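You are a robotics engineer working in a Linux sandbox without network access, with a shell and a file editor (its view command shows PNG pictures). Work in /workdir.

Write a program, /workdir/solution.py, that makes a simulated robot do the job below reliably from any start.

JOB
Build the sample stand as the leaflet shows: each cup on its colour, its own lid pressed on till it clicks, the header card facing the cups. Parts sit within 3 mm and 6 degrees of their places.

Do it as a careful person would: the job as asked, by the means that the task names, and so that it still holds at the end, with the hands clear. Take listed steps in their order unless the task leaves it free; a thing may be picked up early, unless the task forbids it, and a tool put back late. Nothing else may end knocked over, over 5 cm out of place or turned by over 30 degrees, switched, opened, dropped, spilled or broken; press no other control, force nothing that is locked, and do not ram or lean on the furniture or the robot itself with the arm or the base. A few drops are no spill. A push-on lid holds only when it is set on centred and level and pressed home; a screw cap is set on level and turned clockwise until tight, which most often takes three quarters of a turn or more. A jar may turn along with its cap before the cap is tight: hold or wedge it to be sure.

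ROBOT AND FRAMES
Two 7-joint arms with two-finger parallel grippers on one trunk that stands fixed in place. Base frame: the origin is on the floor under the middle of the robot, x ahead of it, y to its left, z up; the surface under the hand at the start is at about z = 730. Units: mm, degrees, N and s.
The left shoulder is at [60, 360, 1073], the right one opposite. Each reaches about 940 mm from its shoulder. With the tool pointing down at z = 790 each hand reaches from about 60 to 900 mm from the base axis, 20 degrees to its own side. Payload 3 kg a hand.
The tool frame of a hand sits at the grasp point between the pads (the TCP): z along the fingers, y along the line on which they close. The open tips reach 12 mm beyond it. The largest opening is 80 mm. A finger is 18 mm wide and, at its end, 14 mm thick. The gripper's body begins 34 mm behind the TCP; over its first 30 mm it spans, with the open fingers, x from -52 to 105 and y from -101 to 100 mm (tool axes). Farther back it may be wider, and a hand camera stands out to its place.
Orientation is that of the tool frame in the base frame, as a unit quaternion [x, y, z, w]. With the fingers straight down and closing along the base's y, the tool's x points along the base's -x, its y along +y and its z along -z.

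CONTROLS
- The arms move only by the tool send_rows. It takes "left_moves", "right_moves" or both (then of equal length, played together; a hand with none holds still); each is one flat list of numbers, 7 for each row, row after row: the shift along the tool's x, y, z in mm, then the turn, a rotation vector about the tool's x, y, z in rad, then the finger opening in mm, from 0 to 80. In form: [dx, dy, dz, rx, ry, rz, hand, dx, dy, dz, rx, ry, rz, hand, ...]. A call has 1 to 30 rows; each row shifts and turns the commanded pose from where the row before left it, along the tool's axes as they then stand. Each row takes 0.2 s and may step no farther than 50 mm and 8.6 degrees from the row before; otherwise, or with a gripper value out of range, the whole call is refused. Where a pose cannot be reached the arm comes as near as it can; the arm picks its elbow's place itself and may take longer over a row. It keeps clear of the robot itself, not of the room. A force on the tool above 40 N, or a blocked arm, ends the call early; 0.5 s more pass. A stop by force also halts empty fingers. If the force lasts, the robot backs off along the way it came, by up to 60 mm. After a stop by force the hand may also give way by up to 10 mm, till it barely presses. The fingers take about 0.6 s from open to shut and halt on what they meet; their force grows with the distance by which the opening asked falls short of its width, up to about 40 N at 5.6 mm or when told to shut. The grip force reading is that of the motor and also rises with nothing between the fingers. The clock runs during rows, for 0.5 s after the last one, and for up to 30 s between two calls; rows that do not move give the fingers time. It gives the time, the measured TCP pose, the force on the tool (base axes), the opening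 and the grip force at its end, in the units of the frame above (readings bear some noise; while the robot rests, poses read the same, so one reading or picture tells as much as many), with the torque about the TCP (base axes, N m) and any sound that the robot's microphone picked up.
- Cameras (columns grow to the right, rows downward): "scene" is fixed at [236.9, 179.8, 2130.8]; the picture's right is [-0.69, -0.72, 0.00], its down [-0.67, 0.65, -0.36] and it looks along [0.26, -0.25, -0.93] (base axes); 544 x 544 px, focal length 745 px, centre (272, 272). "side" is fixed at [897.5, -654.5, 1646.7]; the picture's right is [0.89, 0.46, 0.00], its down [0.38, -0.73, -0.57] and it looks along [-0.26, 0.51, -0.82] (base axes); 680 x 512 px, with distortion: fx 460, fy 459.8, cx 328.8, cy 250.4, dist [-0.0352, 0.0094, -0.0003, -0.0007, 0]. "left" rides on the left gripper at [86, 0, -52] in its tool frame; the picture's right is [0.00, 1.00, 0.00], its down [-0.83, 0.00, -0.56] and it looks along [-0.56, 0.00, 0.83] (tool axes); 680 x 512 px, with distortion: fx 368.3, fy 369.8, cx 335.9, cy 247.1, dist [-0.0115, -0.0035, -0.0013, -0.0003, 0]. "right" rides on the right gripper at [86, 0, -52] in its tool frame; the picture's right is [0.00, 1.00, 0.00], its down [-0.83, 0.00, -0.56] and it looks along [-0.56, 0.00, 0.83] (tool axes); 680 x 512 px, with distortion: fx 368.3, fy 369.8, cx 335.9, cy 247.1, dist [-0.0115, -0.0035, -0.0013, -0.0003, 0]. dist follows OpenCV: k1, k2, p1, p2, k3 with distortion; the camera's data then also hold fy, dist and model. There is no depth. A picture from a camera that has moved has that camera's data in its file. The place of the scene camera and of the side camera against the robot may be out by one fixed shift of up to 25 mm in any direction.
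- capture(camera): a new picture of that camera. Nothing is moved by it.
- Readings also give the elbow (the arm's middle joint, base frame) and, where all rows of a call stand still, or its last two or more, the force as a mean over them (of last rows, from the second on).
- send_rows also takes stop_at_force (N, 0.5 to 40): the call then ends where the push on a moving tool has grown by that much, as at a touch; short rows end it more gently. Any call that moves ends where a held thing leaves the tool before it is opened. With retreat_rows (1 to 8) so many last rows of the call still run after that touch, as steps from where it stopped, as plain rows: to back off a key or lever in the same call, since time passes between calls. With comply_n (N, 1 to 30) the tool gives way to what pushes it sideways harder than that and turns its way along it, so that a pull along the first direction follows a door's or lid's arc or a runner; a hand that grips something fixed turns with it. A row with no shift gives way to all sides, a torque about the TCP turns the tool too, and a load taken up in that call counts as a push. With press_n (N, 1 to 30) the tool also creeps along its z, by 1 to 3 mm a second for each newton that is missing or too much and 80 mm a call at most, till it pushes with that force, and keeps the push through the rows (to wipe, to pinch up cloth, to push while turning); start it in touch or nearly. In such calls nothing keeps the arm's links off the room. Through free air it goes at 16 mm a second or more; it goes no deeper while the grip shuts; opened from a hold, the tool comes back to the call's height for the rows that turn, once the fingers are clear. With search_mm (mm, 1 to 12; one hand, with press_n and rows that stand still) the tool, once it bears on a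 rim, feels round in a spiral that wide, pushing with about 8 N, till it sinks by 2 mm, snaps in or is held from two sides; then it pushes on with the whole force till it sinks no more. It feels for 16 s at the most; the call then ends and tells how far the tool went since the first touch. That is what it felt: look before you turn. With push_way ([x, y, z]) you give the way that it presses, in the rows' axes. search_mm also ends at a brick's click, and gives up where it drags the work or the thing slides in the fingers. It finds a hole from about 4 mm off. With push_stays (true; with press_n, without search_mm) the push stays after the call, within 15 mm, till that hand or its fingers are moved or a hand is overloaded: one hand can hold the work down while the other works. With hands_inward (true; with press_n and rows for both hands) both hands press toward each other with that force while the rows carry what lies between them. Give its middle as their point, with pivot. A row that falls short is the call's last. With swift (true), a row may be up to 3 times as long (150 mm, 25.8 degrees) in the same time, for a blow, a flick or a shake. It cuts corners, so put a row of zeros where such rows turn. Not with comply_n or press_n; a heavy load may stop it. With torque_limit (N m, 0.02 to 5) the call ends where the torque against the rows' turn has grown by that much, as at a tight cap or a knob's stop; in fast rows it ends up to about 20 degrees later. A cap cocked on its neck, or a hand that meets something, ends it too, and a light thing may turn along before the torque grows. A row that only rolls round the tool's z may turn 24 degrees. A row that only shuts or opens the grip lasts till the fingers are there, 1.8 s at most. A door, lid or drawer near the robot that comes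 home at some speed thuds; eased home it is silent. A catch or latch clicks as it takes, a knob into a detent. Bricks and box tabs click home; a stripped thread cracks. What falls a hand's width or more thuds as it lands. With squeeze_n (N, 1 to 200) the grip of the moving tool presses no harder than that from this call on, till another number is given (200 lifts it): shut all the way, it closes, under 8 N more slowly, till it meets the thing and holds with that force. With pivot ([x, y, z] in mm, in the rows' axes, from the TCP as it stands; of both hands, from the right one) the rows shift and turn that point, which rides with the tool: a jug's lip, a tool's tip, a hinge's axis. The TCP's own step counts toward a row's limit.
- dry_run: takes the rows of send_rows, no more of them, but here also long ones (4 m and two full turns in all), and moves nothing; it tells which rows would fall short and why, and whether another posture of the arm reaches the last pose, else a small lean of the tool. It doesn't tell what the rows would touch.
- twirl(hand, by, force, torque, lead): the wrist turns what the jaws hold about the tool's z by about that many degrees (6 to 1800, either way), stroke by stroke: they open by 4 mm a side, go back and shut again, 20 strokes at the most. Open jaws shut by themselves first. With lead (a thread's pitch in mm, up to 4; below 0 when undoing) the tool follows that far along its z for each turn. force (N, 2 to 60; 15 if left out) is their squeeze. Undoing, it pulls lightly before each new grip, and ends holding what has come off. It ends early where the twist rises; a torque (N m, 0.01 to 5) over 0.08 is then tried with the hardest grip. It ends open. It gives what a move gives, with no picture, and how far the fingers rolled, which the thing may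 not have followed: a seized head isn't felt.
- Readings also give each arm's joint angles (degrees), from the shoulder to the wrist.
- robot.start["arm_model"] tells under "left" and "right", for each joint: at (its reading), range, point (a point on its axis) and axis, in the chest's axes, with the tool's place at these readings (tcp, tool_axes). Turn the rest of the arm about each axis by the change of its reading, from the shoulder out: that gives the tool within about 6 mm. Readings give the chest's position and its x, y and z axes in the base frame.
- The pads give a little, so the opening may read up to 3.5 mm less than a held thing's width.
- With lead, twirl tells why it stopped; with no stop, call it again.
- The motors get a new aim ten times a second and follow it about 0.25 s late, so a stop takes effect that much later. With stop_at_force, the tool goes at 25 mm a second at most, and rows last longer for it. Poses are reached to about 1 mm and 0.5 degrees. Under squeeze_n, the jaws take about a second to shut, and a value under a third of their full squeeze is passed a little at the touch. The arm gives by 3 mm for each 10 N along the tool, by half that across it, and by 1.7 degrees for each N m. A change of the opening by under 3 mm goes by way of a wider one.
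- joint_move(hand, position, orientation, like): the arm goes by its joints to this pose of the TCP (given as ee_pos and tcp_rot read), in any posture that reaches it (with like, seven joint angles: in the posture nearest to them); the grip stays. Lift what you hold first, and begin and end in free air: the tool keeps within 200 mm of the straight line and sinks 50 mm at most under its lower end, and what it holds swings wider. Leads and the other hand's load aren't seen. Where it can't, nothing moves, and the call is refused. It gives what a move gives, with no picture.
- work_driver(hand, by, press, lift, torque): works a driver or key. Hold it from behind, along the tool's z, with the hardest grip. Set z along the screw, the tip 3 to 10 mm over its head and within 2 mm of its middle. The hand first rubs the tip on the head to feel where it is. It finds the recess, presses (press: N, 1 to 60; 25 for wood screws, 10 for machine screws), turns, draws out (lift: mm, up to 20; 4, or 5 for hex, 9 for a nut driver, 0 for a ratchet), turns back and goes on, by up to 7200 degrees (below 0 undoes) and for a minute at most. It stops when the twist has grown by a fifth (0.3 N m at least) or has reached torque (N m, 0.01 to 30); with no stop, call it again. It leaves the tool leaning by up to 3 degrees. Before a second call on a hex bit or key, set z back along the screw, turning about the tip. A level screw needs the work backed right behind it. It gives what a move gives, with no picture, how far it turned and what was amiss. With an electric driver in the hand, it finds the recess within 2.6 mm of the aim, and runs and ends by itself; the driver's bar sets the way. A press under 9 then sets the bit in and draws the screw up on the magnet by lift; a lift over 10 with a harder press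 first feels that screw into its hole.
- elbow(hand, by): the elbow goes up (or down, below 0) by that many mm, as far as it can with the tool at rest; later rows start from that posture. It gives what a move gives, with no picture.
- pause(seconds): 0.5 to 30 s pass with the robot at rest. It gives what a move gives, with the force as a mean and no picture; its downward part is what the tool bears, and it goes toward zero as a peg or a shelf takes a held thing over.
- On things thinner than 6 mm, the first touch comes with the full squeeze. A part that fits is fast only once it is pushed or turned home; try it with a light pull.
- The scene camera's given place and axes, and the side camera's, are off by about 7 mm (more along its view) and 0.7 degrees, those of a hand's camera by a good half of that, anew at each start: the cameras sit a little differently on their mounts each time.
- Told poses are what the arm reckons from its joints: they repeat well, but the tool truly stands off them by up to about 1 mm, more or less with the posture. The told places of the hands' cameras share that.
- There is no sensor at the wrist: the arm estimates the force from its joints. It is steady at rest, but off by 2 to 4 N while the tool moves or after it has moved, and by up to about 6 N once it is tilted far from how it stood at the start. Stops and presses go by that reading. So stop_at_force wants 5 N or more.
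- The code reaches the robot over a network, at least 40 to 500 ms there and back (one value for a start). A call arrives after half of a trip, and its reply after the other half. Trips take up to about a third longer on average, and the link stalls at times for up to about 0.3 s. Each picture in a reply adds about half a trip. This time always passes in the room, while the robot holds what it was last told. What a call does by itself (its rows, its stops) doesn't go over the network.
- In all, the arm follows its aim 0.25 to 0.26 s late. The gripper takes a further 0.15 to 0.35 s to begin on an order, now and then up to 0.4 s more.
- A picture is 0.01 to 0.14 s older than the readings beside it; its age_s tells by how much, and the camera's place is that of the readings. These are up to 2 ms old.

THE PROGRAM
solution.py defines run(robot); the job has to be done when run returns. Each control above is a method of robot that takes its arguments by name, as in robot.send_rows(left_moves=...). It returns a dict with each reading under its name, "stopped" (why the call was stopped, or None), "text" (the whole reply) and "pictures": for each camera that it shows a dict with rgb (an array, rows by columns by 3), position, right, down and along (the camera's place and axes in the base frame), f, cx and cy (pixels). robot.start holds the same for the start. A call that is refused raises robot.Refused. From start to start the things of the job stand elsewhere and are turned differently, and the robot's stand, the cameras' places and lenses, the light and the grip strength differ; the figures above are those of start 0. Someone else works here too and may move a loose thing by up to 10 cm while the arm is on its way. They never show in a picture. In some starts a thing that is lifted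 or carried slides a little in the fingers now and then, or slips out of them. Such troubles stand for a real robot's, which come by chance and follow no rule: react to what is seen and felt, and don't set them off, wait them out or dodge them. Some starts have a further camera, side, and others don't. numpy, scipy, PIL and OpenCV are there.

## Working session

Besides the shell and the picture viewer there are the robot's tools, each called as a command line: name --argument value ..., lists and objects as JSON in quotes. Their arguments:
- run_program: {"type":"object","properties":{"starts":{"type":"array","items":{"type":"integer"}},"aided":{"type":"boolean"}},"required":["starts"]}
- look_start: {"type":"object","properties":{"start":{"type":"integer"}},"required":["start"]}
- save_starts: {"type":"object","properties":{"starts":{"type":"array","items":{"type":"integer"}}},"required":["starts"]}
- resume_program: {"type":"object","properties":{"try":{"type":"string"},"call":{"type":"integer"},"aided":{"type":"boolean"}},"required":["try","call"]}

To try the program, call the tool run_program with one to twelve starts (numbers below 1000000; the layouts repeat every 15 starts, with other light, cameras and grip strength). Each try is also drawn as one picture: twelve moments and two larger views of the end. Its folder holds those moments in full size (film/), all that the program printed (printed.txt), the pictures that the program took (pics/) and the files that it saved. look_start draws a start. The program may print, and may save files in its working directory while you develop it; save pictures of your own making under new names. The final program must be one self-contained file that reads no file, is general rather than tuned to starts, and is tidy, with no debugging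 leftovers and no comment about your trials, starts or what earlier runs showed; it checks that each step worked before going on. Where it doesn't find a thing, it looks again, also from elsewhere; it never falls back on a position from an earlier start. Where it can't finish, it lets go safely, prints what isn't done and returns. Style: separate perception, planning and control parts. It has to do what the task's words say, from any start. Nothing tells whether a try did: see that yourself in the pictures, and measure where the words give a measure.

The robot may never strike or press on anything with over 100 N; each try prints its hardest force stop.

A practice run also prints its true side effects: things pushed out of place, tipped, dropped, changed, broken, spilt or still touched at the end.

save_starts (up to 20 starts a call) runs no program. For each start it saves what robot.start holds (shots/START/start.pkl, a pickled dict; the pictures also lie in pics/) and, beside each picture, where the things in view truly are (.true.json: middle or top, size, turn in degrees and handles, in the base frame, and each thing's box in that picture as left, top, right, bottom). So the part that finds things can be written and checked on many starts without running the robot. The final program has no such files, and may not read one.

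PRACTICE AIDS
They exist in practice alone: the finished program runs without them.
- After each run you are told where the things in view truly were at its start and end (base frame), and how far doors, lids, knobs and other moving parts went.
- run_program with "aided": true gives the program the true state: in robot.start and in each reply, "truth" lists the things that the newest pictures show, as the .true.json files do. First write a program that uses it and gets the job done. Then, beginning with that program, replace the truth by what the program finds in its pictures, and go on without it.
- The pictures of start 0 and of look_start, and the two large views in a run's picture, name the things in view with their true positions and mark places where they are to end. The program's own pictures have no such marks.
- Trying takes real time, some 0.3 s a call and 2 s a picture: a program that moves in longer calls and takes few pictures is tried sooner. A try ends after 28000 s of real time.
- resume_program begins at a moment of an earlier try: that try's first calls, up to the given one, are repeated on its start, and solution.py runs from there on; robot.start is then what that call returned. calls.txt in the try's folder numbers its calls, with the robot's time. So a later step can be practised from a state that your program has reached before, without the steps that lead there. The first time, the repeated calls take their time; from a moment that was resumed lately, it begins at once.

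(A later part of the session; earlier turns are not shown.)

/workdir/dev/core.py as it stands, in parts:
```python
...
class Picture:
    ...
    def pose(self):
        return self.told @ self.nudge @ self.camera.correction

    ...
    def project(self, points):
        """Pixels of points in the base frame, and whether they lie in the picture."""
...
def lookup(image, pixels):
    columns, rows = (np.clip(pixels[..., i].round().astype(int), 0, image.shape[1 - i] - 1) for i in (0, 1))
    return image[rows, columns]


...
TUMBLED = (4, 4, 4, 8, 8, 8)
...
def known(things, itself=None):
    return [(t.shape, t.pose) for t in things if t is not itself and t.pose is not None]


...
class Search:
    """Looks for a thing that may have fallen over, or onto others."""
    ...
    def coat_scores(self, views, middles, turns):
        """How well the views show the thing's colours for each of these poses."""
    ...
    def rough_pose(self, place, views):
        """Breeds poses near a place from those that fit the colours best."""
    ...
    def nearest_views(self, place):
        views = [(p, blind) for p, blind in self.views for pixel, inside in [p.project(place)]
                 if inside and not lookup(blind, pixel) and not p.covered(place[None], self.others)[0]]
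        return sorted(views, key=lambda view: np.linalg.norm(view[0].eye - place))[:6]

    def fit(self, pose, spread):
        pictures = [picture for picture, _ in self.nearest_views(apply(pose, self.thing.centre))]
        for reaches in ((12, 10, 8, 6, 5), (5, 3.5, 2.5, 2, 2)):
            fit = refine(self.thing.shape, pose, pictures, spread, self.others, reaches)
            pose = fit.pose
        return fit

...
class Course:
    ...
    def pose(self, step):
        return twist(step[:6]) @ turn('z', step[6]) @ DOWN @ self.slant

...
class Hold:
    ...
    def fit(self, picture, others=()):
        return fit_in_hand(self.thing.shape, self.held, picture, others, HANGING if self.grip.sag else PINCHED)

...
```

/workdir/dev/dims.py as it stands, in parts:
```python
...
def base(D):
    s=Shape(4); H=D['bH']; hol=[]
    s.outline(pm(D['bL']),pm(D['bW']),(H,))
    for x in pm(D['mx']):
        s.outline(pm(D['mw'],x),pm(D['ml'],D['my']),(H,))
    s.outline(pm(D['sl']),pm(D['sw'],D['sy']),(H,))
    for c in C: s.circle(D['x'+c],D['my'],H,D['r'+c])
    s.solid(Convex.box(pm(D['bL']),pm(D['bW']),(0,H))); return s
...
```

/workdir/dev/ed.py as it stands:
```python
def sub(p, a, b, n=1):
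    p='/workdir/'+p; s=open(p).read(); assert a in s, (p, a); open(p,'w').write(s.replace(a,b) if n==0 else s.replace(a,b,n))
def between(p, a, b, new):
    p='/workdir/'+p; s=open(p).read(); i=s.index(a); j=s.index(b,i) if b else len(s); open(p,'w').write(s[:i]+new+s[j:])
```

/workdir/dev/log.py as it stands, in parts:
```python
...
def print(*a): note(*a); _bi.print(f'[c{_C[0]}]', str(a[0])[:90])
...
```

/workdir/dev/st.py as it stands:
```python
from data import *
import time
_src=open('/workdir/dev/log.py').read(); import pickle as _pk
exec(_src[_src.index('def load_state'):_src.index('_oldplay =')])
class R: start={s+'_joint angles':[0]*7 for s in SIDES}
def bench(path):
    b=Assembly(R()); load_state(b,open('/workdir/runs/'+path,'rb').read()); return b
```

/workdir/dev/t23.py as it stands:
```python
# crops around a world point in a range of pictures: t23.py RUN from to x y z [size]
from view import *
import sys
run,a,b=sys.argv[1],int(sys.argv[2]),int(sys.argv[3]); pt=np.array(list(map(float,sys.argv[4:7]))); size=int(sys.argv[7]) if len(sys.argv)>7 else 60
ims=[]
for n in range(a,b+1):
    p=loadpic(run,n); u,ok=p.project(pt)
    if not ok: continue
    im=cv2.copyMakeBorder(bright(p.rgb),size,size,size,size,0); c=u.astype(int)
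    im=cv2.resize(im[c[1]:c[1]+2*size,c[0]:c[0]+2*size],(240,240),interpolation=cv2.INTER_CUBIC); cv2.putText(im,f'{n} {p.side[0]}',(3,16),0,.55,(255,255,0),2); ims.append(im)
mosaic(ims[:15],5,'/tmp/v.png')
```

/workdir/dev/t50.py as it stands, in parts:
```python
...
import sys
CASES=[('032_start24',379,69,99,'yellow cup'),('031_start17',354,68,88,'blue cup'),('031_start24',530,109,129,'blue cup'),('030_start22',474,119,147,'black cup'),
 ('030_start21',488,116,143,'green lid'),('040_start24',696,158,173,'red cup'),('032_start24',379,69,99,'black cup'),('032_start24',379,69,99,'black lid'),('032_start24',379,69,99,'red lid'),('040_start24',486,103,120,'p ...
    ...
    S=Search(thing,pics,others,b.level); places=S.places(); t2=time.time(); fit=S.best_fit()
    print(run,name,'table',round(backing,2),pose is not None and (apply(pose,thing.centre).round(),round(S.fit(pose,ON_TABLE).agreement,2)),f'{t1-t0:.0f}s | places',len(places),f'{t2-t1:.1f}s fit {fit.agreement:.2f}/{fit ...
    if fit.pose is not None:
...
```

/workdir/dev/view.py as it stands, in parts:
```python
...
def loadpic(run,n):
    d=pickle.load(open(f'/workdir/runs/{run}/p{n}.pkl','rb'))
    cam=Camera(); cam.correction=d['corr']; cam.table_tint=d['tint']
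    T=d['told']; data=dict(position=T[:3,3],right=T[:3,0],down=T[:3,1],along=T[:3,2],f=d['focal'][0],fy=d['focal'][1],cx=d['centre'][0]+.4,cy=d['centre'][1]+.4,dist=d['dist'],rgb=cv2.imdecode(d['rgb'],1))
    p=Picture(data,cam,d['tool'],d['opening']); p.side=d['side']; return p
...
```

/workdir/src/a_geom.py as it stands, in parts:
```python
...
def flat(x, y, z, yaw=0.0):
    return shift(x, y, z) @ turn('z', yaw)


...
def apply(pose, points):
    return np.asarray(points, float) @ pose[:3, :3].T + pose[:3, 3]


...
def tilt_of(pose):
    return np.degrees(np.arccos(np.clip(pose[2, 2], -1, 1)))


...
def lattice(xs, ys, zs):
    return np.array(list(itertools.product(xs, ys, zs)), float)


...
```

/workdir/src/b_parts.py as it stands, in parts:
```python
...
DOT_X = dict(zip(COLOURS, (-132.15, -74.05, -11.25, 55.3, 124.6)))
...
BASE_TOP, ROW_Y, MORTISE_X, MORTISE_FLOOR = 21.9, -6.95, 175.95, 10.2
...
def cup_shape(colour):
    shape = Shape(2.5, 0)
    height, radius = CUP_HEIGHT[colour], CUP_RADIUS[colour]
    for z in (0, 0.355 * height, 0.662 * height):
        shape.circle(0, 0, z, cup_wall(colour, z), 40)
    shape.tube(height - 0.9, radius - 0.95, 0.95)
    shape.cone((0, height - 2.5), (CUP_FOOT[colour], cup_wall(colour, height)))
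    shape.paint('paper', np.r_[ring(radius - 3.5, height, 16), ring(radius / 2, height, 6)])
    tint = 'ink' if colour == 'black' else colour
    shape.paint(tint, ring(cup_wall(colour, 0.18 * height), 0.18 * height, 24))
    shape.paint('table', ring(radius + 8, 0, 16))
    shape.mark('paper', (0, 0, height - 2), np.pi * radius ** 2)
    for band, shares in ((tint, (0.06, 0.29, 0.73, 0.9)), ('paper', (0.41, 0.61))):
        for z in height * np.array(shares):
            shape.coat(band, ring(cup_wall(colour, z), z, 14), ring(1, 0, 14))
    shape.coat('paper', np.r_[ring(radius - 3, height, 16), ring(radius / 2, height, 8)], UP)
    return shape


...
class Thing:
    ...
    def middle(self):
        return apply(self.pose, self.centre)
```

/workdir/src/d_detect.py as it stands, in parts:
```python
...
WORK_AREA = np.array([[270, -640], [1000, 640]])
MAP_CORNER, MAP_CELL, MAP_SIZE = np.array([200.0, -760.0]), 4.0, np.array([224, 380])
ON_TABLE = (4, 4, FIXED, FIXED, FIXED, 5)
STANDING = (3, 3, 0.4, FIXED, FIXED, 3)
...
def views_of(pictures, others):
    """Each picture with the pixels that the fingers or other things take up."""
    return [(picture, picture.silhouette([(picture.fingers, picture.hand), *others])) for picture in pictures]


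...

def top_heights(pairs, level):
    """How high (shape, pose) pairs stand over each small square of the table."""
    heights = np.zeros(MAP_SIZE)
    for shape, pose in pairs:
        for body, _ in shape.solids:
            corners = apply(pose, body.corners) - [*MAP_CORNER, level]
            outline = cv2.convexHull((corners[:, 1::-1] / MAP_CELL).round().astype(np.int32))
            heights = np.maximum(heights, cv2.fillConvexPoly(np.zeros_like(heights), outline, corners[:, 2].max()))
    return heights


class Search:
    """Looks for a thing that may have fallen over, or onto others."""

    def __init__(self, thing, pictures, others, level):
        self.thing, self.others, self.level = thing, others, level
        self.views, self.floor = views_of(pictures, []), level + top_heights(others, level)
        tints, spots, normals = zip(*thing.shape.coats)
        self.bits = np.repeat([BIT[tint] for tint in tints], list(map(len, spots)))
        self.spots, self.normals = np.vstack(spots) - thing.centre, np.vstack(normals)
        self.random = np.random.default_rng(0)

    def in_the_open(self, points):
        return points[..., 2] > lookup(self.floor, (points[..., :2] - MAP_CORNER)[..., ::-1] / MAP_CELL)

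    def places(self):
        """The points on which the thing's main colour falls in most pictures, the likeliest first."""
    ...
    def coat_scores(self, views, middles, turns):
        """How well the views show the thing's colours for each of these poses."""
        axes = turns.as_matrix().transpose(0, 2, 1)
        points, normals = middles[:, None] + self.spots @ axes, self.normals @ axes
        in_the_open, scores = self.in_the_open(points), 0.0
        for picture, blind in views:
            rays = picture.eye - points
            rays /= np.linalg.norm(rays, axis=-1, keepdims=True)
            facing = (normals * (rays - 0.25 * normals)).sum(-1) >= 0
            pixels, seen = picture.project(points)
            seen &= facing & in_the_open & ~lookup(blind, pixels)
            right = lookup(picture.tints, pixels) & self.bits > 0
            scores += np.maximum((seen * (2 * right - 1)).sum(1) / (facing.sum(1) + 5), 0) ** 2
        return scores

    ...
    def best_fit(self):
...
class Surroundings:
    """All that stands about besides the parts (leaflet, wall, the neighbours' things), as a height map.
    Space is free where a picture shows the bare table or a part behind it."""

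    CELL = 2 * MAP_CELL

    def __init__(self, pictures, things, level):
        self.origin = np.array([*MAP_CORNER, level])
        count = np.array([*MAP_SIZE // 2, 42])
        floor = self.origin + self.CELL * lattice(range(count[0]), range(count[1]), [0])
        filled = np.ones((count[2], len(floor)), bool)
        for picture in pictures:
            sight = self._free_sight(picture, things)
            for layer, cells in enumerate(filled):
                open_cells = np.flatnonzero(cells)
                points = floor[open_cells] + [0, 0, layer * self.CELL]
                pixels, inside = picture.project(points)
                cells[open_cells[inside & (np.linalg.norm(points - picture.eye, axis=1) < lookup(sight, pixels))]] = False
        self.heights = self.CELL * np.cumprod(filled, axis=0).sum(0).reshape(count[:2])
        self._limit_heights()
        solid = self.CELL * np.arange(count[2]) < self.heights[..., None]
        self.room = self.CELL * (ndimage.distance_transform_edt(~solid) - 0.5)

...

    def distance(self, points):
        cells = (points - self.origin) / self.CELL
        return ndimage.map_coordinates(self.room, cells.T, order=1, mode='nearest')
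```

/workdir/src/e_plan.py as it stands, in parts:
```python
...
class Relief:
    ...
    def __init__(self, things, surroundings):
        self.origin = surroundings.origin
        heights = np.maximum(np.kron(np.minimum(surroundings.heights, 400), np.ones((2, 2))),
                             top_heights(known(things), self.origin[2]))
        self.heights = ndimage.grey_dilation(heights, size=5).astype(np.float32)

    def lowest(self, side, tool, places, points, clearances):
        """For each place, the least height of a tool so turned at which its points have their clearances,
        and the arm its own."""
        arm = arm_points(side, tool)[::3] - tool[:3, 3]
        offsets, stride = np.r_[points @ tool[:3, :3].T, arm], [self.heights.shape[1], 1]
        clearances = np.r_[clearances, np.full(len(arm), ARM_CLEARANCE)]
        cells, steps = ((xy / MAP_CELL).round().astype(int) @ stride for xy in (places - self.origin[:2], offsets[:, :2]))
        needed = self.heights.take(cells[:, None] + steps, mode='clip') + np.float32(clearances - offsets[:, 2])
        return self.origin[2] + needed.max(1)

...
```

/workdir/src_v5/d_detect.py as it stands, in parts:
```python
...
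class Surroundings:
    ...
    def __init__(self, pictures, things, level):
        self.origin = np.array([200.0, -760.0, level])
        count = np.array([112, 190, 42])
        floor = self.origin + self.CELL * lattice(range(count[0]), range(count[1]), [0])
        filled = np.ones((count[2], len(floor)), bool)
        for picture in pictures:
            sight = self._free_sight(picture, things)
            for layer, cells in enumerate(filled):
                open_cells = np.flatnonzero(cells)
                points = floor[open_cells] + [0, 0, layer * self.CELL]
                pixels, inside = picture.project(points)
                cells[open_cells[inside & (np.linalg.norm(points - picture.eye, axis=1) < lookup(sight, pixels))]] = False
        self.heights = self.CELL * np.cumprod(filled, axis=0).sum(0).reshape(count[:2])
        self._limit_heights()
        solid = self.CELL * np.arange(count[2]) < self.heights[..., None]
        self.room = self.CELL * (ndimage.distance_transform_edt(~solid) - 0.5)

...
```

View /tmp/v.png

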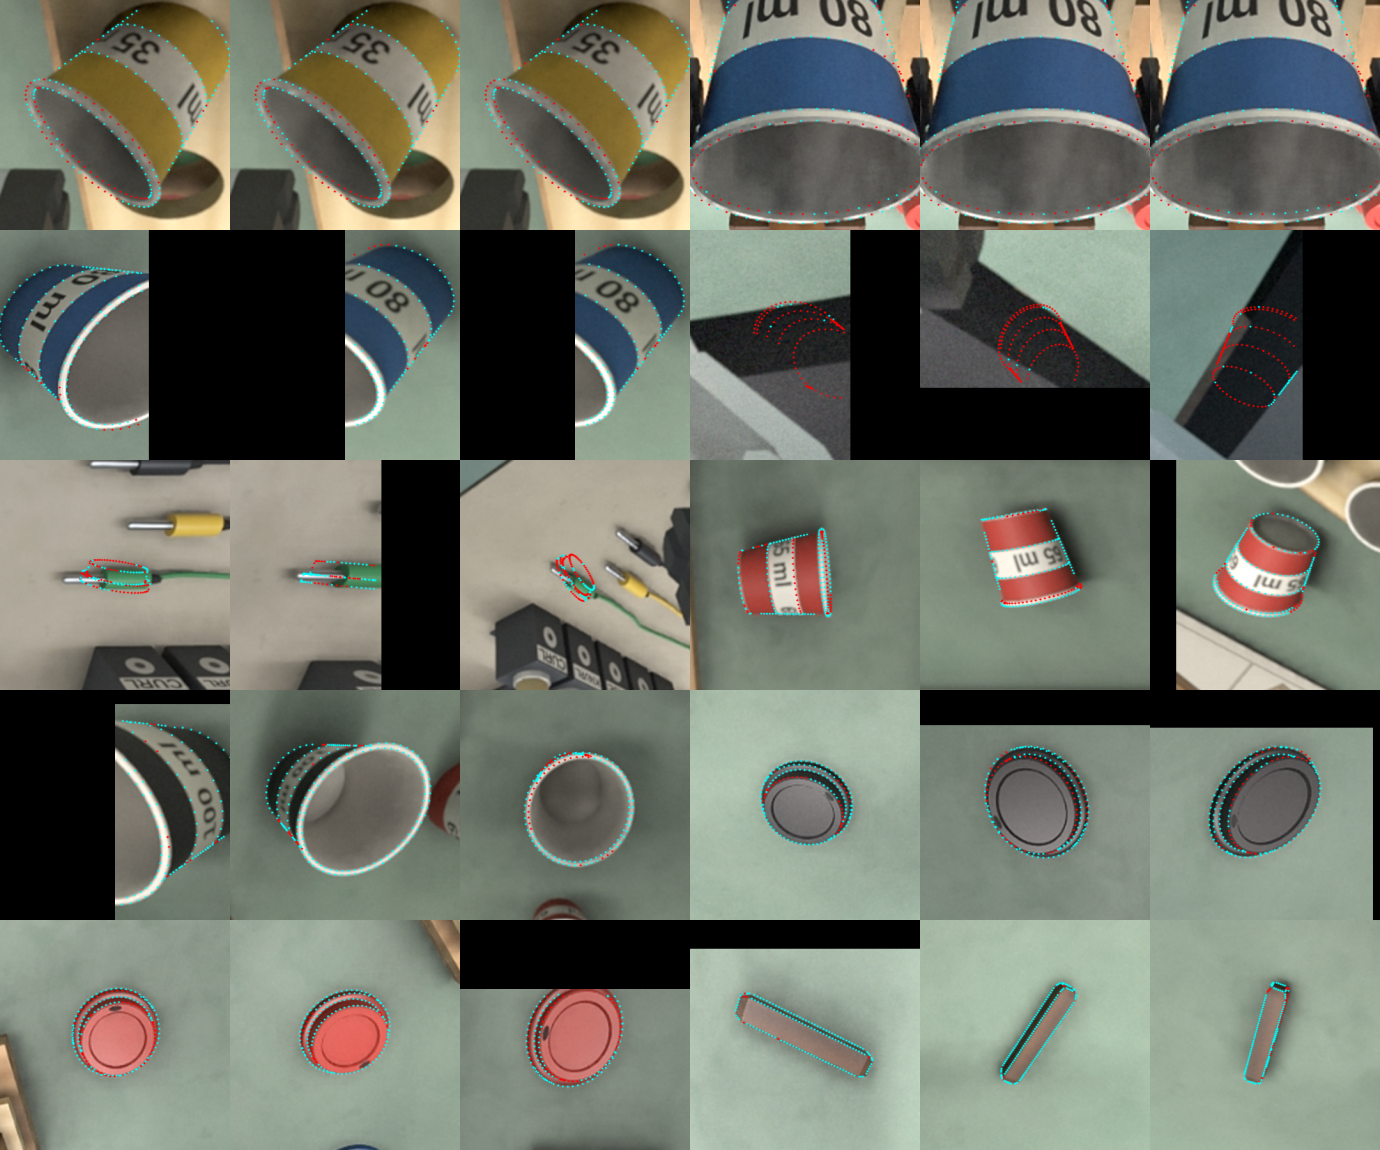

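```bash
cd /workdir; ls runs/030_start22 | grep -v "pkl" ; ls runs/030_start22/film | head -20; grep -E "c4(0|1)[0-9] " runs/030_start22/log.txt | cut -c1-170 | head -30; grep -E "c4(0|1|2)[0-9] " runs/030_start21/log.txt | cut -c1-170 | head -40
```

```text
calls.txt
film
film.png
log.txt
pics
printed.txt
solution.py
00_0s.png
01_43s.png
02_114s.png
03_163s.png
04_229s.png
05_362s.png
06_506s.png
07_772s.png
08_922s.png
09_1084s.png
10_1341s.png
11_1507s.png
[c400 p115 1160s]   send_rows {'stop_at_force': 6.0} hardest press of base, trunk or arm so far: 31 N
[c400 p115 1160s]   feel short -0.01 F [ 0.9 -0.6  0.9]
[c401 p116 1162s]   hand black cup agree 0.62/173 moved [-0.74 -0.07  0.02 -0.23 -2.7   0.01]
[c401 p116 1162s]     width 55.4
[c401 p116 1163s]   see stand agree 0.61/477 moved [-0.05 -0.27  0.07 -0.   -0.    0.02]
[c401 p116 1163s]   misfit black cup 3.41 [ 3.17  0.31  0.31  0.12 -2.78 -0.13]
[c402 p116 1166s]   send_rows {'comply_n': 4} hardest press of base, trunk or arm so far: 31 N
[c403 p116 1167s]   send_rows {} hardest press of base, trunk or arm so far: 31 N
[c404 p117 1169s]   hand black cup agree 0.50/198 moved [ 0.01 -0.04  0.02 -0.01  0.08  0.  ]
[c404 p117 1169s]     width 55.4
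[c404 p117 1169s]   see stand agree 0.71/639 moved [-0.16  0.26 -0.33 -0.   -0.   -0.03]
[c405 p117 1172s]   send_rows {} hardest press of base, trunk or arm so far: 31 N
[c405 p117 1172s]   settle [ 0.43 -0.19 -0.65 -0.17  0.03  0.06]
[c406 p117 1175s]   send_rows {'stop_at_force': 6.0} hardest press of base, trunk or arm so far: 31 N | stopped in row 6 (left hand): the held thing left the tool; the co
[c406 p117 1175s]   feel short 15.77 F [0.9 0.2 0.6]
[c407 p118 1177s]   hand black cup agree 0.14/180 moved [-0.   -0.13 -0.24  0.07  0.81  0.  ]
[c407 p118 1177s]     width 54.1
[c407 p118 1177s] Trouble: the black cup is not in the fingers as it was taken.
[c408 p118 1179s]   send_rows {} hardest press of base, trunk or arm so far: 31 N
[c409 p119 1180s]   still held False
[c410 p119 1182s]   send_rows {} hardest press of base, trunk or arm so far: 31 N
[c411 p119 1185s]   send_rows {} hardest press of base, trunk or arm so far: 31 N
[c412 p119 1186s]   send_rows {} hardest press of base, trunk or arm so far: 31 N
[c413 p119 1192s]   send_rows {} hardest press of base, trunk or arm so far: 31 N
[c414 p119 1193s]   send_rows {} hardest press of base, trunk or arm so far: 31 N
[c416 p120 1198s]   send_rows {} hardest press of base, trunk or arm so far: 31 N
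[c418 p121 1204s]   send_rows {} hardest press of base, trunk or arm so far: 31 N
[c400 p110 1154s] TAKE green lid right cost 1.1 at [ 632. -307.  742.] lean 0 roll 25 w 48.4 62  
[c402 p111 1159s]   see green lid agree 0.90/157 moved [ 0.56  0.9   0.08 -0.    0.   -0.01]
[c404 p111 1161s]   settle [ 0.24  0.36 -0.18 -0.11 -0.23 -0.09]
[c405 p111 1163s]   feel short -0.02 F [-0.5 -0.1  0.4]
[c406 p111 1165s]   shut 47.9 16.9
[c408 p112 1167s]   hand green lid agree 0.90/135 moved [ 0.47  0.12  0.04 -0.35 -0.6  -0.  ]
[c408 p112 1167s]     width 47.9
[c408 p112 1167s]   lifted green lid 47.9 17.4
[c410 p113 1178s]   hand green lid agree 0.93/137 moved [-0.32  0.11  1.47  0.33  1.02  0.  ]
[c410 p113 1178s]     width 47.9
[c412 p114 1183s]   hand green lid agree 0.89/138 moved [-0.01  0.02  0.01  0.   -0.   -0.  ]
[c412 p114 1183s]     width 47.9
[c412 p114 1183s]   see stand agree 0.66/555 moved [ 0.87 -0.73  0.06 -0.01  0.    0.08]
[c412 p114 1183s]   see green cup agree 0.72/96 moved [-0.43 -0.49  0.    0.    0.   -0.01]
[c417 p114 1190s]   settle [-0.05  0.28 -0.01  0.21 -0.02 -0.07]
[c418 p114 1193s]   send_rows {'stop_at_force': 5} stopped in row 5 (right hand): touch
[c418 p114 1193s]   feel short 4.8 F [-0.7 -0.1  1.7]
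[c419 p114 1196s]   press 14 None [579.8  29.9 808.1] F [-1.6 -0.2 12.3] w 47.9
[c420 p114 1199s]   press 22 None [580.3  30.6 798.7] F [-0.6  1.3 11.8] w 48.0
[c421 p114 1203s]   press 30 None [580.5  31.3 792. ] F [-1.4  3.9 14.3] w 44.8
[c422 p115 1207s]   hand green lid agree 0.45/31 moved [ 0.01 -0.02 -0.07  0.01  0.19  0.  ]
[c422 p115 1207s]     width 44.8
[c422 p115 1207s]   see stand agree 0.22/418 moved [ 0.79 -0.49  0.02 -0.    0.    0.02]
[c422 p115 1207s] Trouble: the stand is not where it was.
[c423 p115 1214s]   still held False
```

```bash
cd /workdir/dev; python3 view.py 030_start22 120 121 122 123; cp /tmp/v.png /tmp/v1.png;  python3 view.py 030_start21 116 117 118 119; cp /tmp/v.png /tmp/v2.png
```

```text
(no output)
```

View /tmp/v1.png

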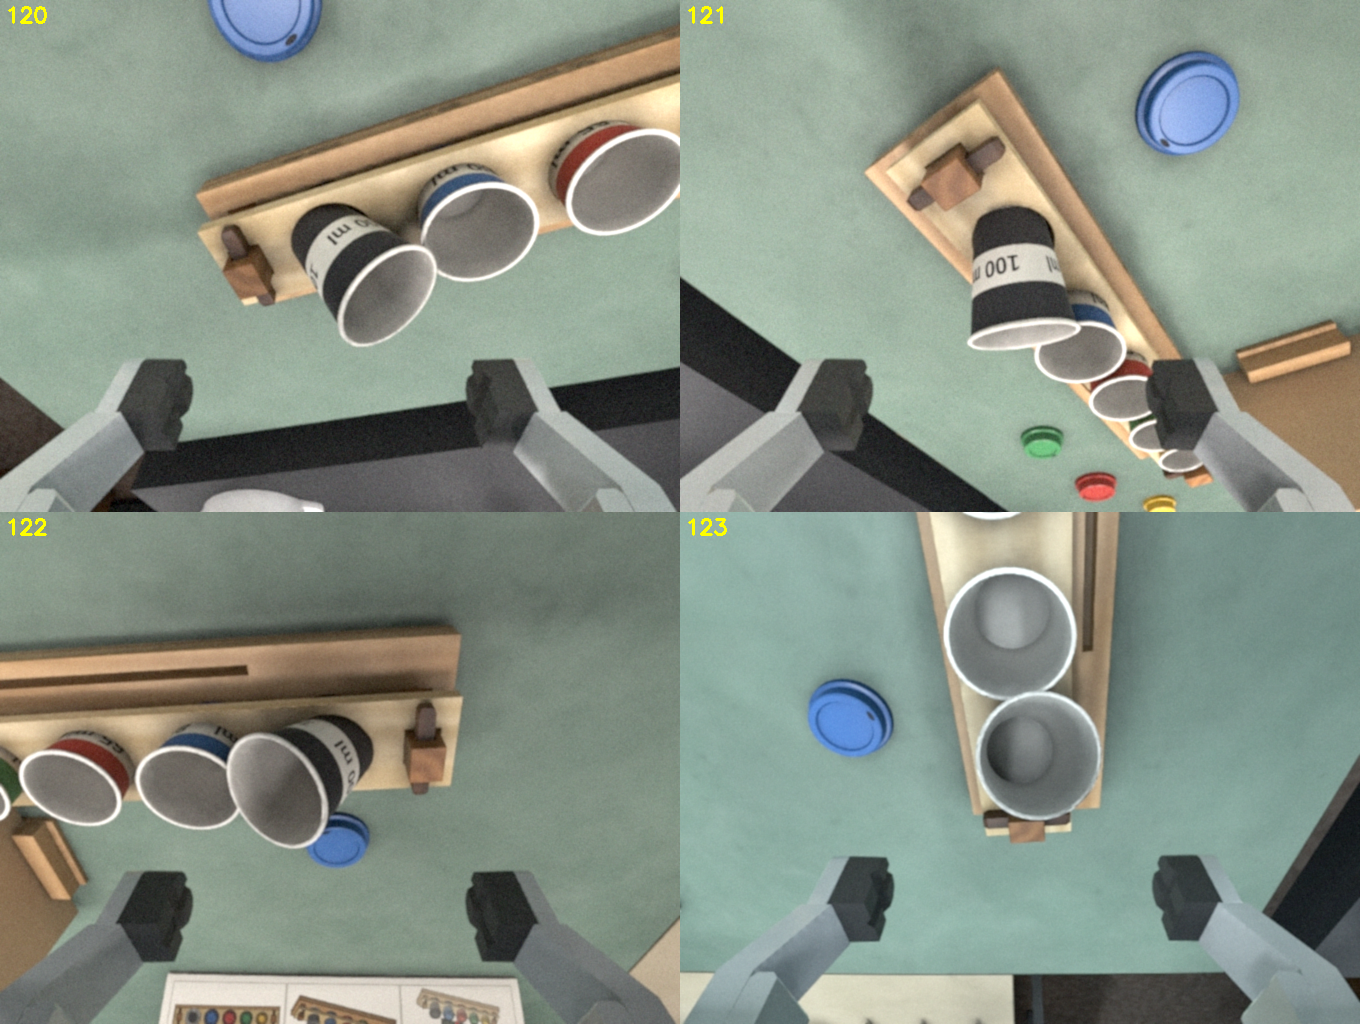

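View /tmp/v2.png

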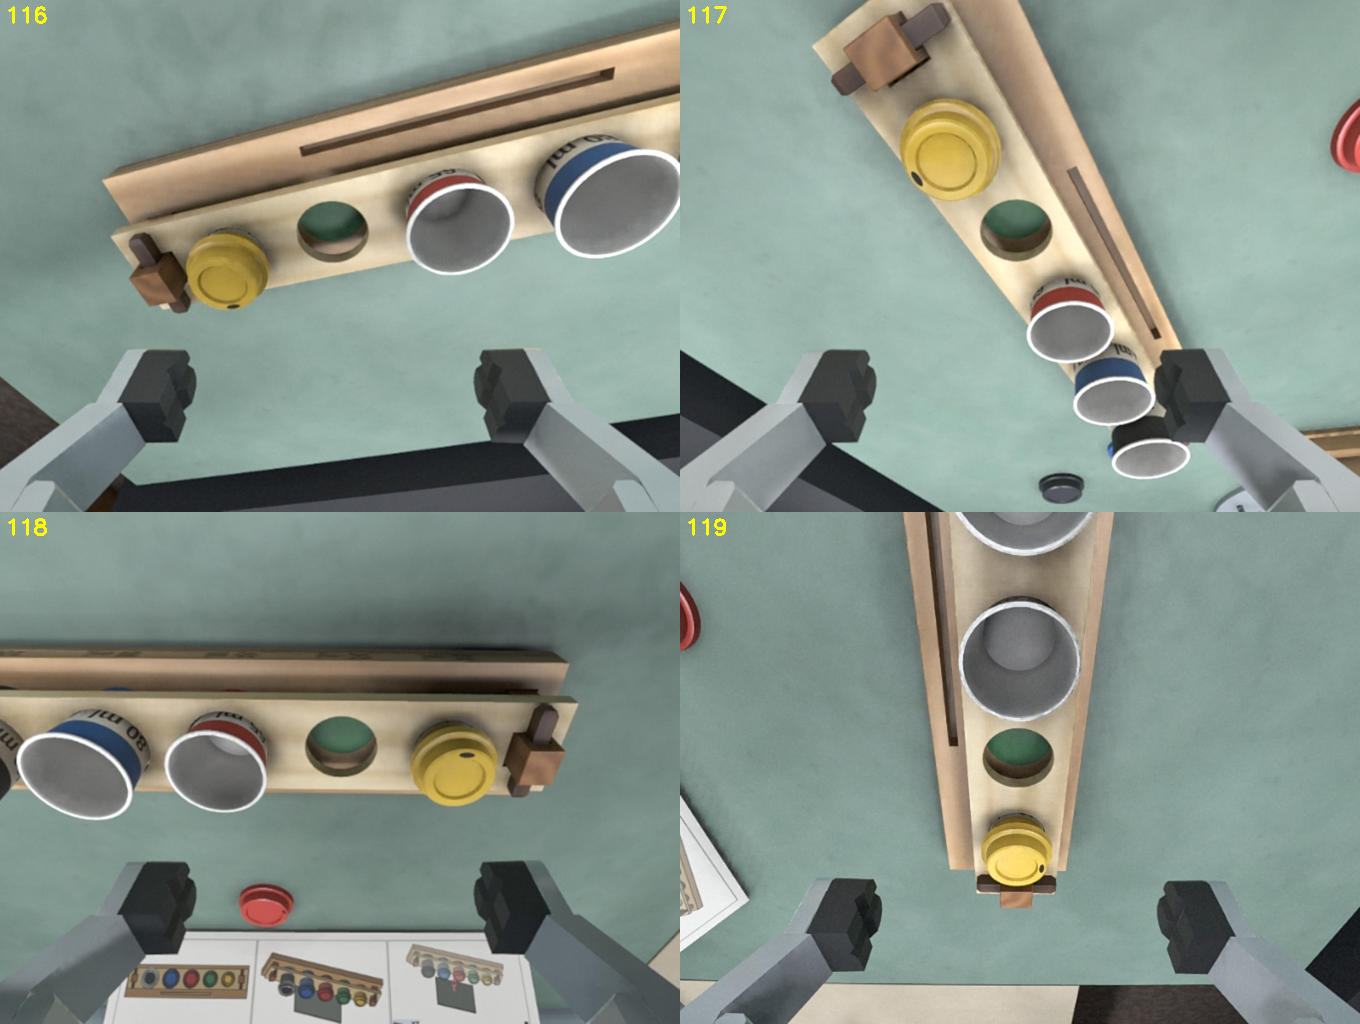

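```bash
cd /workdir/dev; python3 - <<'EOF'
from ed import *
between('src/d_detect.py', '    def places(self):', '    def coat_scores', '''    def places(self):
        """The points on which each of the thing's colours falls in many pictures, the likeliest first."""
        points = lattice(*(range(lo, hi, 8) for lo, hi in WORK_AREA.T), self.level + np.arange(4, 120, 8))
        points, bits = points[self.in_the_open(points)], np.unique(self.bits)
        votes, looks = np.zeros((len(bits), len(points))), np.zeros(len(points))
        for picture, blind in self.views:
            pixels, seen = picture.project(points)
            seen &= ~lookup(blind, pixels)
            looks += seen
            for bit, row in zip(bits, votes):
                row += seen * lookup(cv2.blur((picture.tints & bit > 0).astype(np.float32), (9, 9)), pixels)
        shares, found = votes.prod(0) ** (1 / len(bits)) / (looks + 5), []
        while len(found) < 8 and shares.max() > 0.1:
            found.append(points[shares.argmax()])
            shares[np.linalg.norm(points - found[-1], axis=1) < self.thing.radius + 15] = 0
        return found

''')
EOF
cd ..; dev/build.sh; cd dev; sed -i "s/('031_start17',354,68,88/('031_start17',354,72,88/; s/print(run,name,/print(run,name,np.array(places).round().astype(int).tolist()[:4],/" t50.py; python3 t50.py
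```

```text
032_start24 yellow cup [[598, 192, 789], [838, 168, 837], [798, -552, 765], [894, 136, 733]] table 0.01 (array([ 811., -410.,  750.]), np.float64(0.19)) 4s | places 8 1.4s fit 0.77/1066 (array([606.2, 191.9, 787. ]), np.float64(35.0)) 2.5s
031_start17 blue cup [[566, 8, 790], [838, 80, 790], [846, -48, 774], [582, 64, 814]] table 0.0 False 2s | places 8 0.6s fit 0.36/997 (array([859.6, -74.1, 731. ]), np.float64(128.4)) 10.7s
031_start24 blue cup [[454, -8, 765], [678, -312, 845], [614, 40, 821], [766, -32, 837]] table 2.75 (array([449.,  -2., 757.]), np.float64(0.79)) 2s | places 8 1.0s fit 0.80/829 (array([449.1,  -2.3, 757.3]), np.float64(0.3)) 2.4s
030_start22 black cup [[494, 144, 782], [462, 104, 806], [278, 248, 806], [998, -8, 774]] table 0.0 False 3s | places 8 1.3s fit 0.75/1015 (array([487.7, 125.7, 796.6]), np.float64(31.2)) 2.9s
030_start21 green lid [[718, 584, 734], [398, -520, 774], [414, -488, 798], [414, -496, 734]] table 0.27 (array([ 369., -567.,  736.]), np.float64(0.21)) 2s | places 8 1.2s fit 0.45/636 (array([718. , 579.2, 722.1]), np.float64(100.5)) 6.4s
040_start24 red cup [[710, 160, 733], [814, -488, 757], [990, 8, 821], [998, 80, 781]] table 0.02 (array([846., 193., 754.]), np.float64(0.26)) 2s | places 8 0.8s fit 0.78/1117 (array([724.2, 155.3, 751. ]), np.float64(83.1)) 3.0s
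032_start24 black cup [[694, 328, 733], [598, 184, 797], [694, 304, 789], [270, -176, 797]] table 2.01 (array([695., 333., 761.]), np.float64(0.84)) 2s | places 8 1.0s fit 0.89/1023 (array([694.9, 332.7, 761.5]), np.float64(0.2)) 2.5s
032_start24 black lid [[358, -192, 733], [502, 272, 781], [598, 192, 805], [278, -152, 789]] table 3.01 (array([ 365., -202.,  736.]), np.float64(0.8)) 1s | places 8 1.3s fit 0.80/991 (array([ 365.4, -202. ,  736.3]), np.float64(0.7)) 2.5s
032_start24 red lid [[646, -216, 733], [822, -496, 749], [862, 120, 781], [630, -184, 757]] table 1.72 (array([ 632., -204.,  736.]), np.float64(0.74)) 2s | places 8 0.9s fit 0.74/932 (array([ 632.3, -203.7,  736.5]), np.float64(0.9)) 1.8s
040_start24 peg [[406, 144, 733], [854, 80, 765], [846, 216, 749], [854, 256, 765]] table 3.47 (array([394., 151., 734.]), np.float64(0.89)) 1s | places 8 0.6s fit 0.93/959 (array([394.1, 150.8, 734.1]), np.float64(3.3)) 1.4s
```

```bash
cd /workdir/dev; python3 t23.py 031_start17 69 88 566 8 790 90; grep -E "c28[0-9] |c29[0-9] " ../runs/031_start17/log.txt | cut -c1-150 | head -20
```

```text
[c280 p66 842s]   settle [ 0.14 -0.19  0.66  0.    0.33 -0.33]
[c281 p66 847s]   send_rows {'stop_at_force': 6.0} stopped in row 8 (left hand): the held thing left the tool; the commanded pose is now the measured 
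[c281 p66 847s]   feel short 11.84 F [-0.8  0.4  1.7]
[c282 p67 849s]   hand blue cup agree 0.24/178 moved [-0.    0.02  0.25  0.05 -0.08 -0.  ]
[c282 p67 849s]     width 47.7
[c282 p67 849s] Trouble: the blue cup is not in the fingers as it was taken.
[c284 p68 854s]   still held False
[c286 p69 859s]   still held False
[c288 p70 864s]   still held False
[c294 p70 879s]   SWING True left [-26.2, 76.3, 93.5, 95.6, -75.9, 92.3, -125.1]
```

View /tmp/v.png

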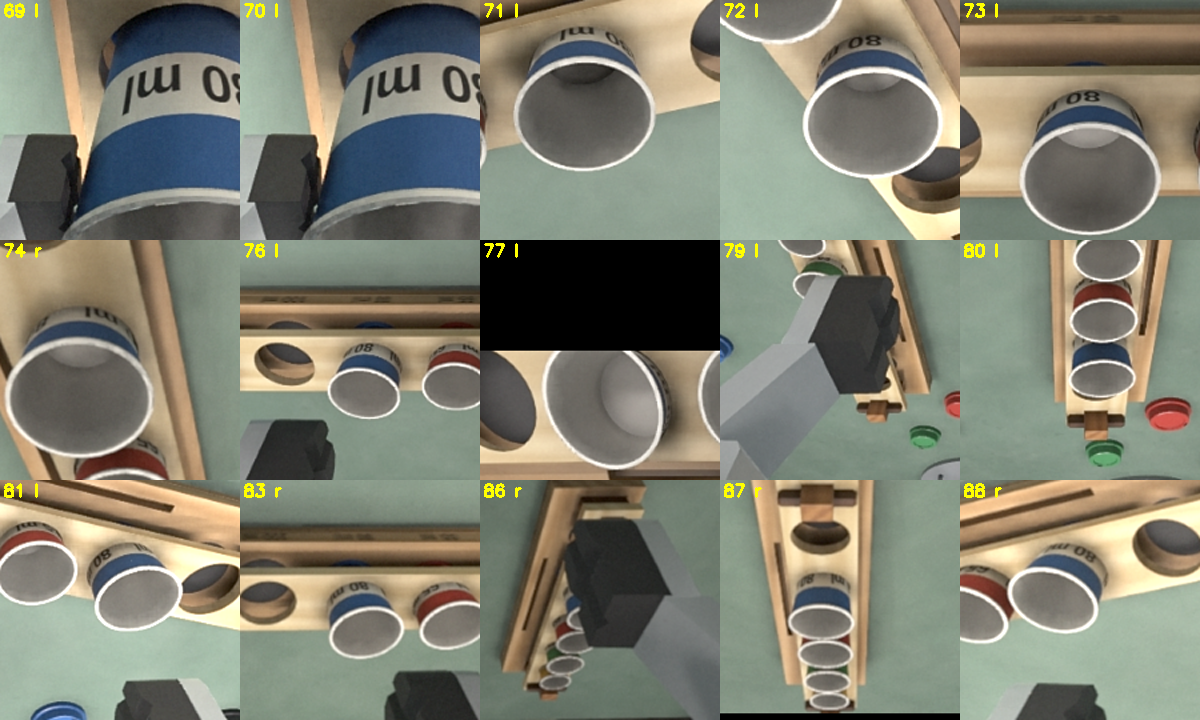

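```bash
cd /workdir/dev; cat > t51.py <<'EOF'
from st import *
from view import loadpic
run,st,a,z,name=('031_start17',354,71,88,'blue cup')
b=bench(f'{run}/state_{st}.pkl'); pics=[loadpic(run,n) for n in range(a,z+1)]
thing=[t for t in b.things if str(t)==name][0]; others=known(b.things,thing); print(thing.pose[:3,3],thing.seat is not None)
S=Search(thing,pics,others,b.level); place=S.places()[0]; views=S.nearest_views(place)
sc=lambda pose:S.coat_scores(views,apply(pose,thing.centre)[None],Rotation.from_matrix(pose[None,:3,:3]))
true=b.base.pose@flat(DOT_X['blue'],ROW_Y,BASE_TOP); print('true',true[:3,3],sc(true),S.fit(true,TUMBLED).agreement)
for i in range(5):
    t0=time.time(); pose=S.rough_pose(place,views); t1=time.time(); f=S.fit(pose,TUMBLED); print(pose[:3,3],round(tilt_of(pose)),sc(pose),'->',f.pose[:3,3],round(tilt_of(f.pose)),f.agreement,round(t1-t0,1),round(time.time()-t1,1))
EOF
python3 t51.py
```

```text
[582.4   10.69 751.71] False
true [581.92  10.7  751.48] [1.09] 0.7957992998833139
[570.21  -8.9  751.71] 29 [1.85] -> [570.06  -6.04 752.22] 25 0.323094425483504 1.3 0.1
[570.36 -11.45 748.91] 30 [1.87] -> [571.32  -8.98 750.36] 25 0.27060270602706027 1.3 0.2
[571.58 -10.46 754.19] 31 [1.76] -> [571.57  -7.13 754.25] 26 0.25644028103044497 1.0 0.1
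[572.39 -12.25 754.6 ] 32 [1.8] -> [574.18  -9.87 754.99] 28 0.2796709753231492 0.9 0.1
[581.41   8.19 751.42] 4 [1.7] -> [582.22  11.11 752.12] 0 0.8044237485448196 1.1 0.2
```

```bash
cd /workdir/dev; python3 - <<'EOF'
from ed import *
sub('src/d_detect.py', "rays - 0.25 * normals", "rays - 0.45 * normals")
sub('src/b_parts.py', "(0.06, 0.29, 0.73, 0.9)", "(0.07, 0.28, 0.73, 0.86)")
sub('src/d_detect.py', '''            facing = (normals * (rays - 0.45 * normals)).sum(-1) >= 0
            pixels, seen = picture.project(points)
            seen &= facing & in_the_open & ~lookup(blind, pixels)
''', '''            facing = in_the_open & ((normals * (rays - 0.45 * normals)).sum(-1) >= 0)
            pixels, seen = picture.project(points)
            seen &= facing & ~lookup(blind, pixels)
''')
sub('src/d_detect.py', "(facing.sum(1) + 5)", "(facing.sum(1) + 12)")
EOF
cd ..; dev/build.sh; cd dev; python3 t51.py; python3 t50.py
```

```text
[582.4   10.69 751.71] False
true [581.92  10.7  751.48] [2.26] 0.7957992998833139
[581.37  10.83 752.53] 1 [2.69] -> [582.18  11.16 752.13] 0 0.7972027972027972 1.3 0.2
[581.98   8.76 752.31] 2 [2.64] -> [582.19  11.04 752.12] 0 0.8051341890315052 1.4 0.2
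[582.49   8.17 752.09] 2 [2.75] -> [582.22  11.04 752.11] 0 0.7972027972027972 1.3 0.2
[580.16  10.27 751.91] 2 [2.68] -> [582.06  11.07 752.14] 0 0.7951105937136205 1.4 0.2
[581.45  10.02 752.01] 1 [2.69] -> [582.13  11.12 752.13] 0 0.8009367681498829 1.4 0.2
032_start24 yellow cup [[598, 192, 789], [838, 168, 837], [798, -552, 765], [894, 136, 733]] table 0.01 (array([ 811., -410.,  750.]), np.float64(0.19)) 4s | places 8 1.1s fit 0.76/1062 (array([606.2, 191.9, 787. ]), np.float64(34.9)) 2.8s
031_start17 blue cup [[566, 8, 790], [838, 80, 790], [846, -48, 774], [582, 64, 814]] table 0.0 False 2s | places 8 0.6s fit 0.82/860 (array([582.1,  11. , 779.7]), np.float64(0.4)) 2.1s
031_start24 blue cup [[454, -8, 765], [678, -312, 845], [614, 40, 821], [766, -32, 837]] table 2.75 (array([449.,  -2., 757.]), np.float64(0.79)) 1s | places 8 0.8s fit 0.80/830 (array([449.1,  -2.3, 757.4]), np.float64(0.3)) 2.0s
030_start22 black cup [[494, 144, 782], [462, 104, 806], [278, 248, 806], [998, -8, 774]] table 0.0 False 2s | places 8 0.9s fit 0.75/1017 (array([487.7, 125.7, 796.6]), np.float64(31.2)) 2.4s
030_start21 green lid [[718, 584, 734], [398, -520, 774], [414, -488, 798], [414, -496, 734]] table 0.27 (array([ 369., -567.,  736.]), np.float64(0.21)) 2s | places 8 1.3s fit 0.48/302 (array([ 404.4, -504.6,  785.1]), np.float64(149.1)) 5.1s
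040_start24 red cup [[710, 160, 733], [814, -488, 757], [990, 8, 821], [998, 80, 781]] table 0.02 (array([846., 193., 754.]), np.float64(0.26)) 1s | places 8 0.7s fit 0.79/1113 (array([724.2, 155.3, 751. ]), np.float64(83.1)) 2.3s
032_start24 black cup [[694, 328, 733], [598, 184, 797], [694, 304, 789], [270, -176, 797]] table 2.01 (array([695., 333., 761.]), np.float64(0.84)) 3s | places 8 1.5s fit 0.89/1021 (array([694.9, 332.7, 761.5]), np.float64(0.1)) 3.5s
032_start24 black lid [[358, -192, 733], [502, 272, 781], [598, 192, 805], [278, -152, 789]] table 3.01 (array([ 365., -202.,  736.]), np.float64(0.8)) 1s | places 8 1.0s fit 0.82/989 (array([ 365.4, -202. ,  736.3]), np.float64(0.7)) 2.2s
032_start24 red lid [[646, -216, 733], [822, -496, 749], [862, 120, 781], [630, -184, 757]] table 1.72 (array([ 632., -204.,  736.]), np.float64(0.74)) 1s | places 8 1.1s fit 0.77/924 (array([ 632.7, -203.6,  734.9]), np.float64(4.0)) 2.2s
040_start24 peg [[406, 144, 733], [854, 80, 765], [846, 216, 749], [854, 256, 765]] table 3.47 (array([394., 151., 734.]), np.float64(0.89)) 1s | places 8 0.6s fit 0.73/936 (array([850.4, 240.6, 750.8]), np.float64(22.7)) 3.1s
```

```bash
cd /workdir/dev; python3 - <<'EOF'
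from ed import *
between('src/d_detect.py', 'def top_heights', 'class Search', '')
sub('src/d_detect.py', '''    def __init__(self, thing, pictures, others, level):
        self.thing, self.others, self.level = thing, others, level
        self.views, self.floor = views_of(pictures, []), level + top_heights(others, level)
''', '''    def __init__(self, thing, pictures, others, surroundings):
        self.thing, self.others, self.origin = thing, others, surroundings.origin
        self.views, self.floor = views_of(pictures, []), surroundings.relief(others)
''')
sub('src/d_detect.py', "        return points[..., 2] > lookup(self.floor, (points[..., :2] - MAP_CORNER)[..., ::-1] / MAP_CELL)\n",
 "        points = points - self.origin\n        return points[..., 2] > lookup(self.floor, points[..., 1::-1] / RELIEF_CELL)\n")
sub('src/d_detect.py', "self.level + np.arange(4, 120, 8)", "self.origin[2] + np.arange(4, 120, 8)")
sub('src/d_detect.py', "MAP_CORNER, MAP_CELL, MAP_SIZE = np.array([200.0, -760.0]), 4.0, np.array([224, 380])\n", "RELIEF_CELL = 4.0\n")
sub('src/d_detect.py', '''        self.origin = np.array([*MAP_CORNER, level])
        count = np.array([*MAP_SIZE // 2, 42])
''', '''        self.origin = np.array([200.0, -760.0, level])
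        count = np.array([112, 190, 42])
''')
sub('src/d_detect.py', "    CELL = 2 * MAP_CELL\n", "    CELL = 2 * RELIEF_CELL\n")
sub('src/d_detect.py', '''    def distance(self, points):
        cells''', '''    def relief(self, pairs):
        """The height of the surroundings and of (shape, pose) pairs over each small square of the table."""
        heights = np.kron(np.minimum(self.heights, 400), np.ones((2, 2)))
        for shape, pose in pairs:
            for body, _ in shape.solids:
                corners = apply(pose, body.corners) - self.origin
                outline = cv2.convexHull((corners[:, 1::-1] / RELIEF_CELL).round().astype(np.int32))
                heights = np.maximum(heights, cv2.fillConvexPoly(np.zeros_like(heights), outline, corners[:, 2].max()))
        return heights

    def distance(self, points):
        cells''')
between('src/e_plan.py', "        heights = np.maximum(np.kron", "    def lowest(", '''        self.heights = ndimage.grey_dilation(surroundings.relief(known(things)), size=5).astype(np.float32)

''')
sub('src/e_plan.py', "(xy / MAP_CELL)", "(xy / RELIEF_CELL)")
EOF
cd ..; dev/build.sh; cd dev; cat > t51.py <<'EOF'
from st import *
from view import loadpic
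import re
CASES=[('032_start24',379,69,99,'yellow cup'),('031_start17',354,71,88,'blue cup'),('030_start22',474,119,147,'black cup'),('040_start24',696,158,173,'red cup'),('032_start24',379,69,99,'black lid'),('032_start24',379,69,99,'red lid'),('040_start24',486,103,120,'peg'),
 ('040_start25',0,1,14,'peg'),('040_start26',0,1,14,'upright'),('040_start26',0,1,14,'shelf'),('040_start25',0,1,14,'shelf'),('040_start25',0,1,14,'yellow lid')]
import sys
for run,st,a,z,name in [CASES[int(i)] for i in sys.argv[1:]] or CASES:
    first=min(int(re.findall(r'(\d+)\.pkl',f)[0]) for f in glob.glob(f'/workdir/runs/{run}/state_*.pkl'))
    b0=bench(f'{run}/state_{first}.pkl'); b=bench(f'{run}/state_{st or first}.pkl'); pics=[loadpic(run,n) for n in range(a,z+1)]
    if not st:
        for p in pics: p.camera=b.arms[p.side].camera
    thing=[t for t in b.things if str(t)==name and t.seat is None][0]; others=known(b.things,thing)
    S=Search(thing,pics,others,b0.planner.surroundings); P=S.places(); place=P[0]; views=S.nearest_views(place); out=[]
    for i in range(6):
        pose=S.rough_pose(place,views); f=S.fit(pose,TUMBLED); out.append(f'{f.agreement:.2f}@{tilt_of(f.pose):.0f}')
    f=S.best_fit(); print(run,name,thing.pose is not None and thing.middle.round(),place,len(P),out,f.agreement,f.pose is not None and apply(f.pose,thing.centre).round(1),flush=True)
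EOF
python3 t51.py
```

```text
032_start24 yellow cup False [598.   192.   789.44] 8 ['0.76@35', '0.77@35', '0.77@35', '0.77@35', '0.77@35', '0.78@35'] 0.7727699530516432 [606.2 191.9 787. ]
031_start17 blue cup [582.  11. 779.] [566.     8.   789.58] 8 ['0.80@0', '0.81@0', '0.80@0', '0.80@0', '0.80@0', '0.81@0'] 0.8067520372526193 [582.3  11.1 779.7]
030_start22 black cup False [494.   144.   782.26] 8 ['0.75@31', '0.75@31', '0.75@31', '0.75@31', '0.75@31', '0.76@31'] 0.7502448579823702 [487.7 125.7 796.6]
040_start24 red cup False [710.   160.   733.39] 8 ['0.79@83', '0.79@83', '0.79@83', '0.78@83', '0.78@83', '0.78@83'] 0.7861635220125787 [724.2 155.3 751. ]
032_start24 black lid [ 366. -202.  736.] [ 358.   -192.    733.44] 8 ['0.82@1', '0.81@1', '0.52@18', '0.81@1', '0.81@1', '0.81@1'] 0.8058645096056622 [ 365.4 -202.   736.3]
032_start24 red lid [ 632. -204.  736.] [ 646.   -216.    733.44] 8 ['0.77@4', '0.59@14', '0.56@19', '0.64@9', '0.58@24', '0.74@5'] 0.5812133072407045 [ 632.1 -204.1  729.1]
040_start24 peg [394. 151. 734.] [406.   144.   733.39] 8 ['0.62@31', '0.92@3', '0.65@20', '0.64@39', '0.92@3', '0.66@19'] 0.921793534932221 [394.2 150.8 734.2]
040_start25 peg [765. 144. 734.] [750.   144.   733.72] 8 ['0.56@45', '0.93@2', '0.47@30', '0.48@44', '0.93@2', '0.50@45'] 0.7590618336886994 [858.3 263.4 755.6]
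040_start26 upright [789. 115. 757.] [590.   160.   757.99] 8 ['0.25@88', '0.28@70', '0.27@90', '0.25@72', '0.23@94', '0.23@84'] 0.4673992673992674 [786.  114.5 748.9]
040_start26 shelf [704. -11. 734.] [686.    32.   741.99] 8 ['0.92@0', '0.92@0', '0.29@7', '0.92@0', '0.92@0', '0.92@0'] 0.9194835680751173 [703.7 -10.8 734.5]
040_start25 shelf [661.  22. 734.] [678.     0.   741.72] 8 ['0.61@8', '0.33@23', '0.84@0', '0.36@2', '0.38@9', '0.54@0'] 0.7669287898645697 [661.3  22.6 734.5]
040_start25 yellow lid [ 399. -221.  737.] [526.   -96.   757.72] 8 ['0.00@56', '0.00@54', '0.00@40', '0.00@56', '0.00@40', '0.00@53'] 0.5753968253968254 [ 398.3 -221.7  735.8]
```

```bash
cd /workdir/dev; python3 t23.py 040_start25 1 14 858 263 755 70
```

```text
(no output)
```

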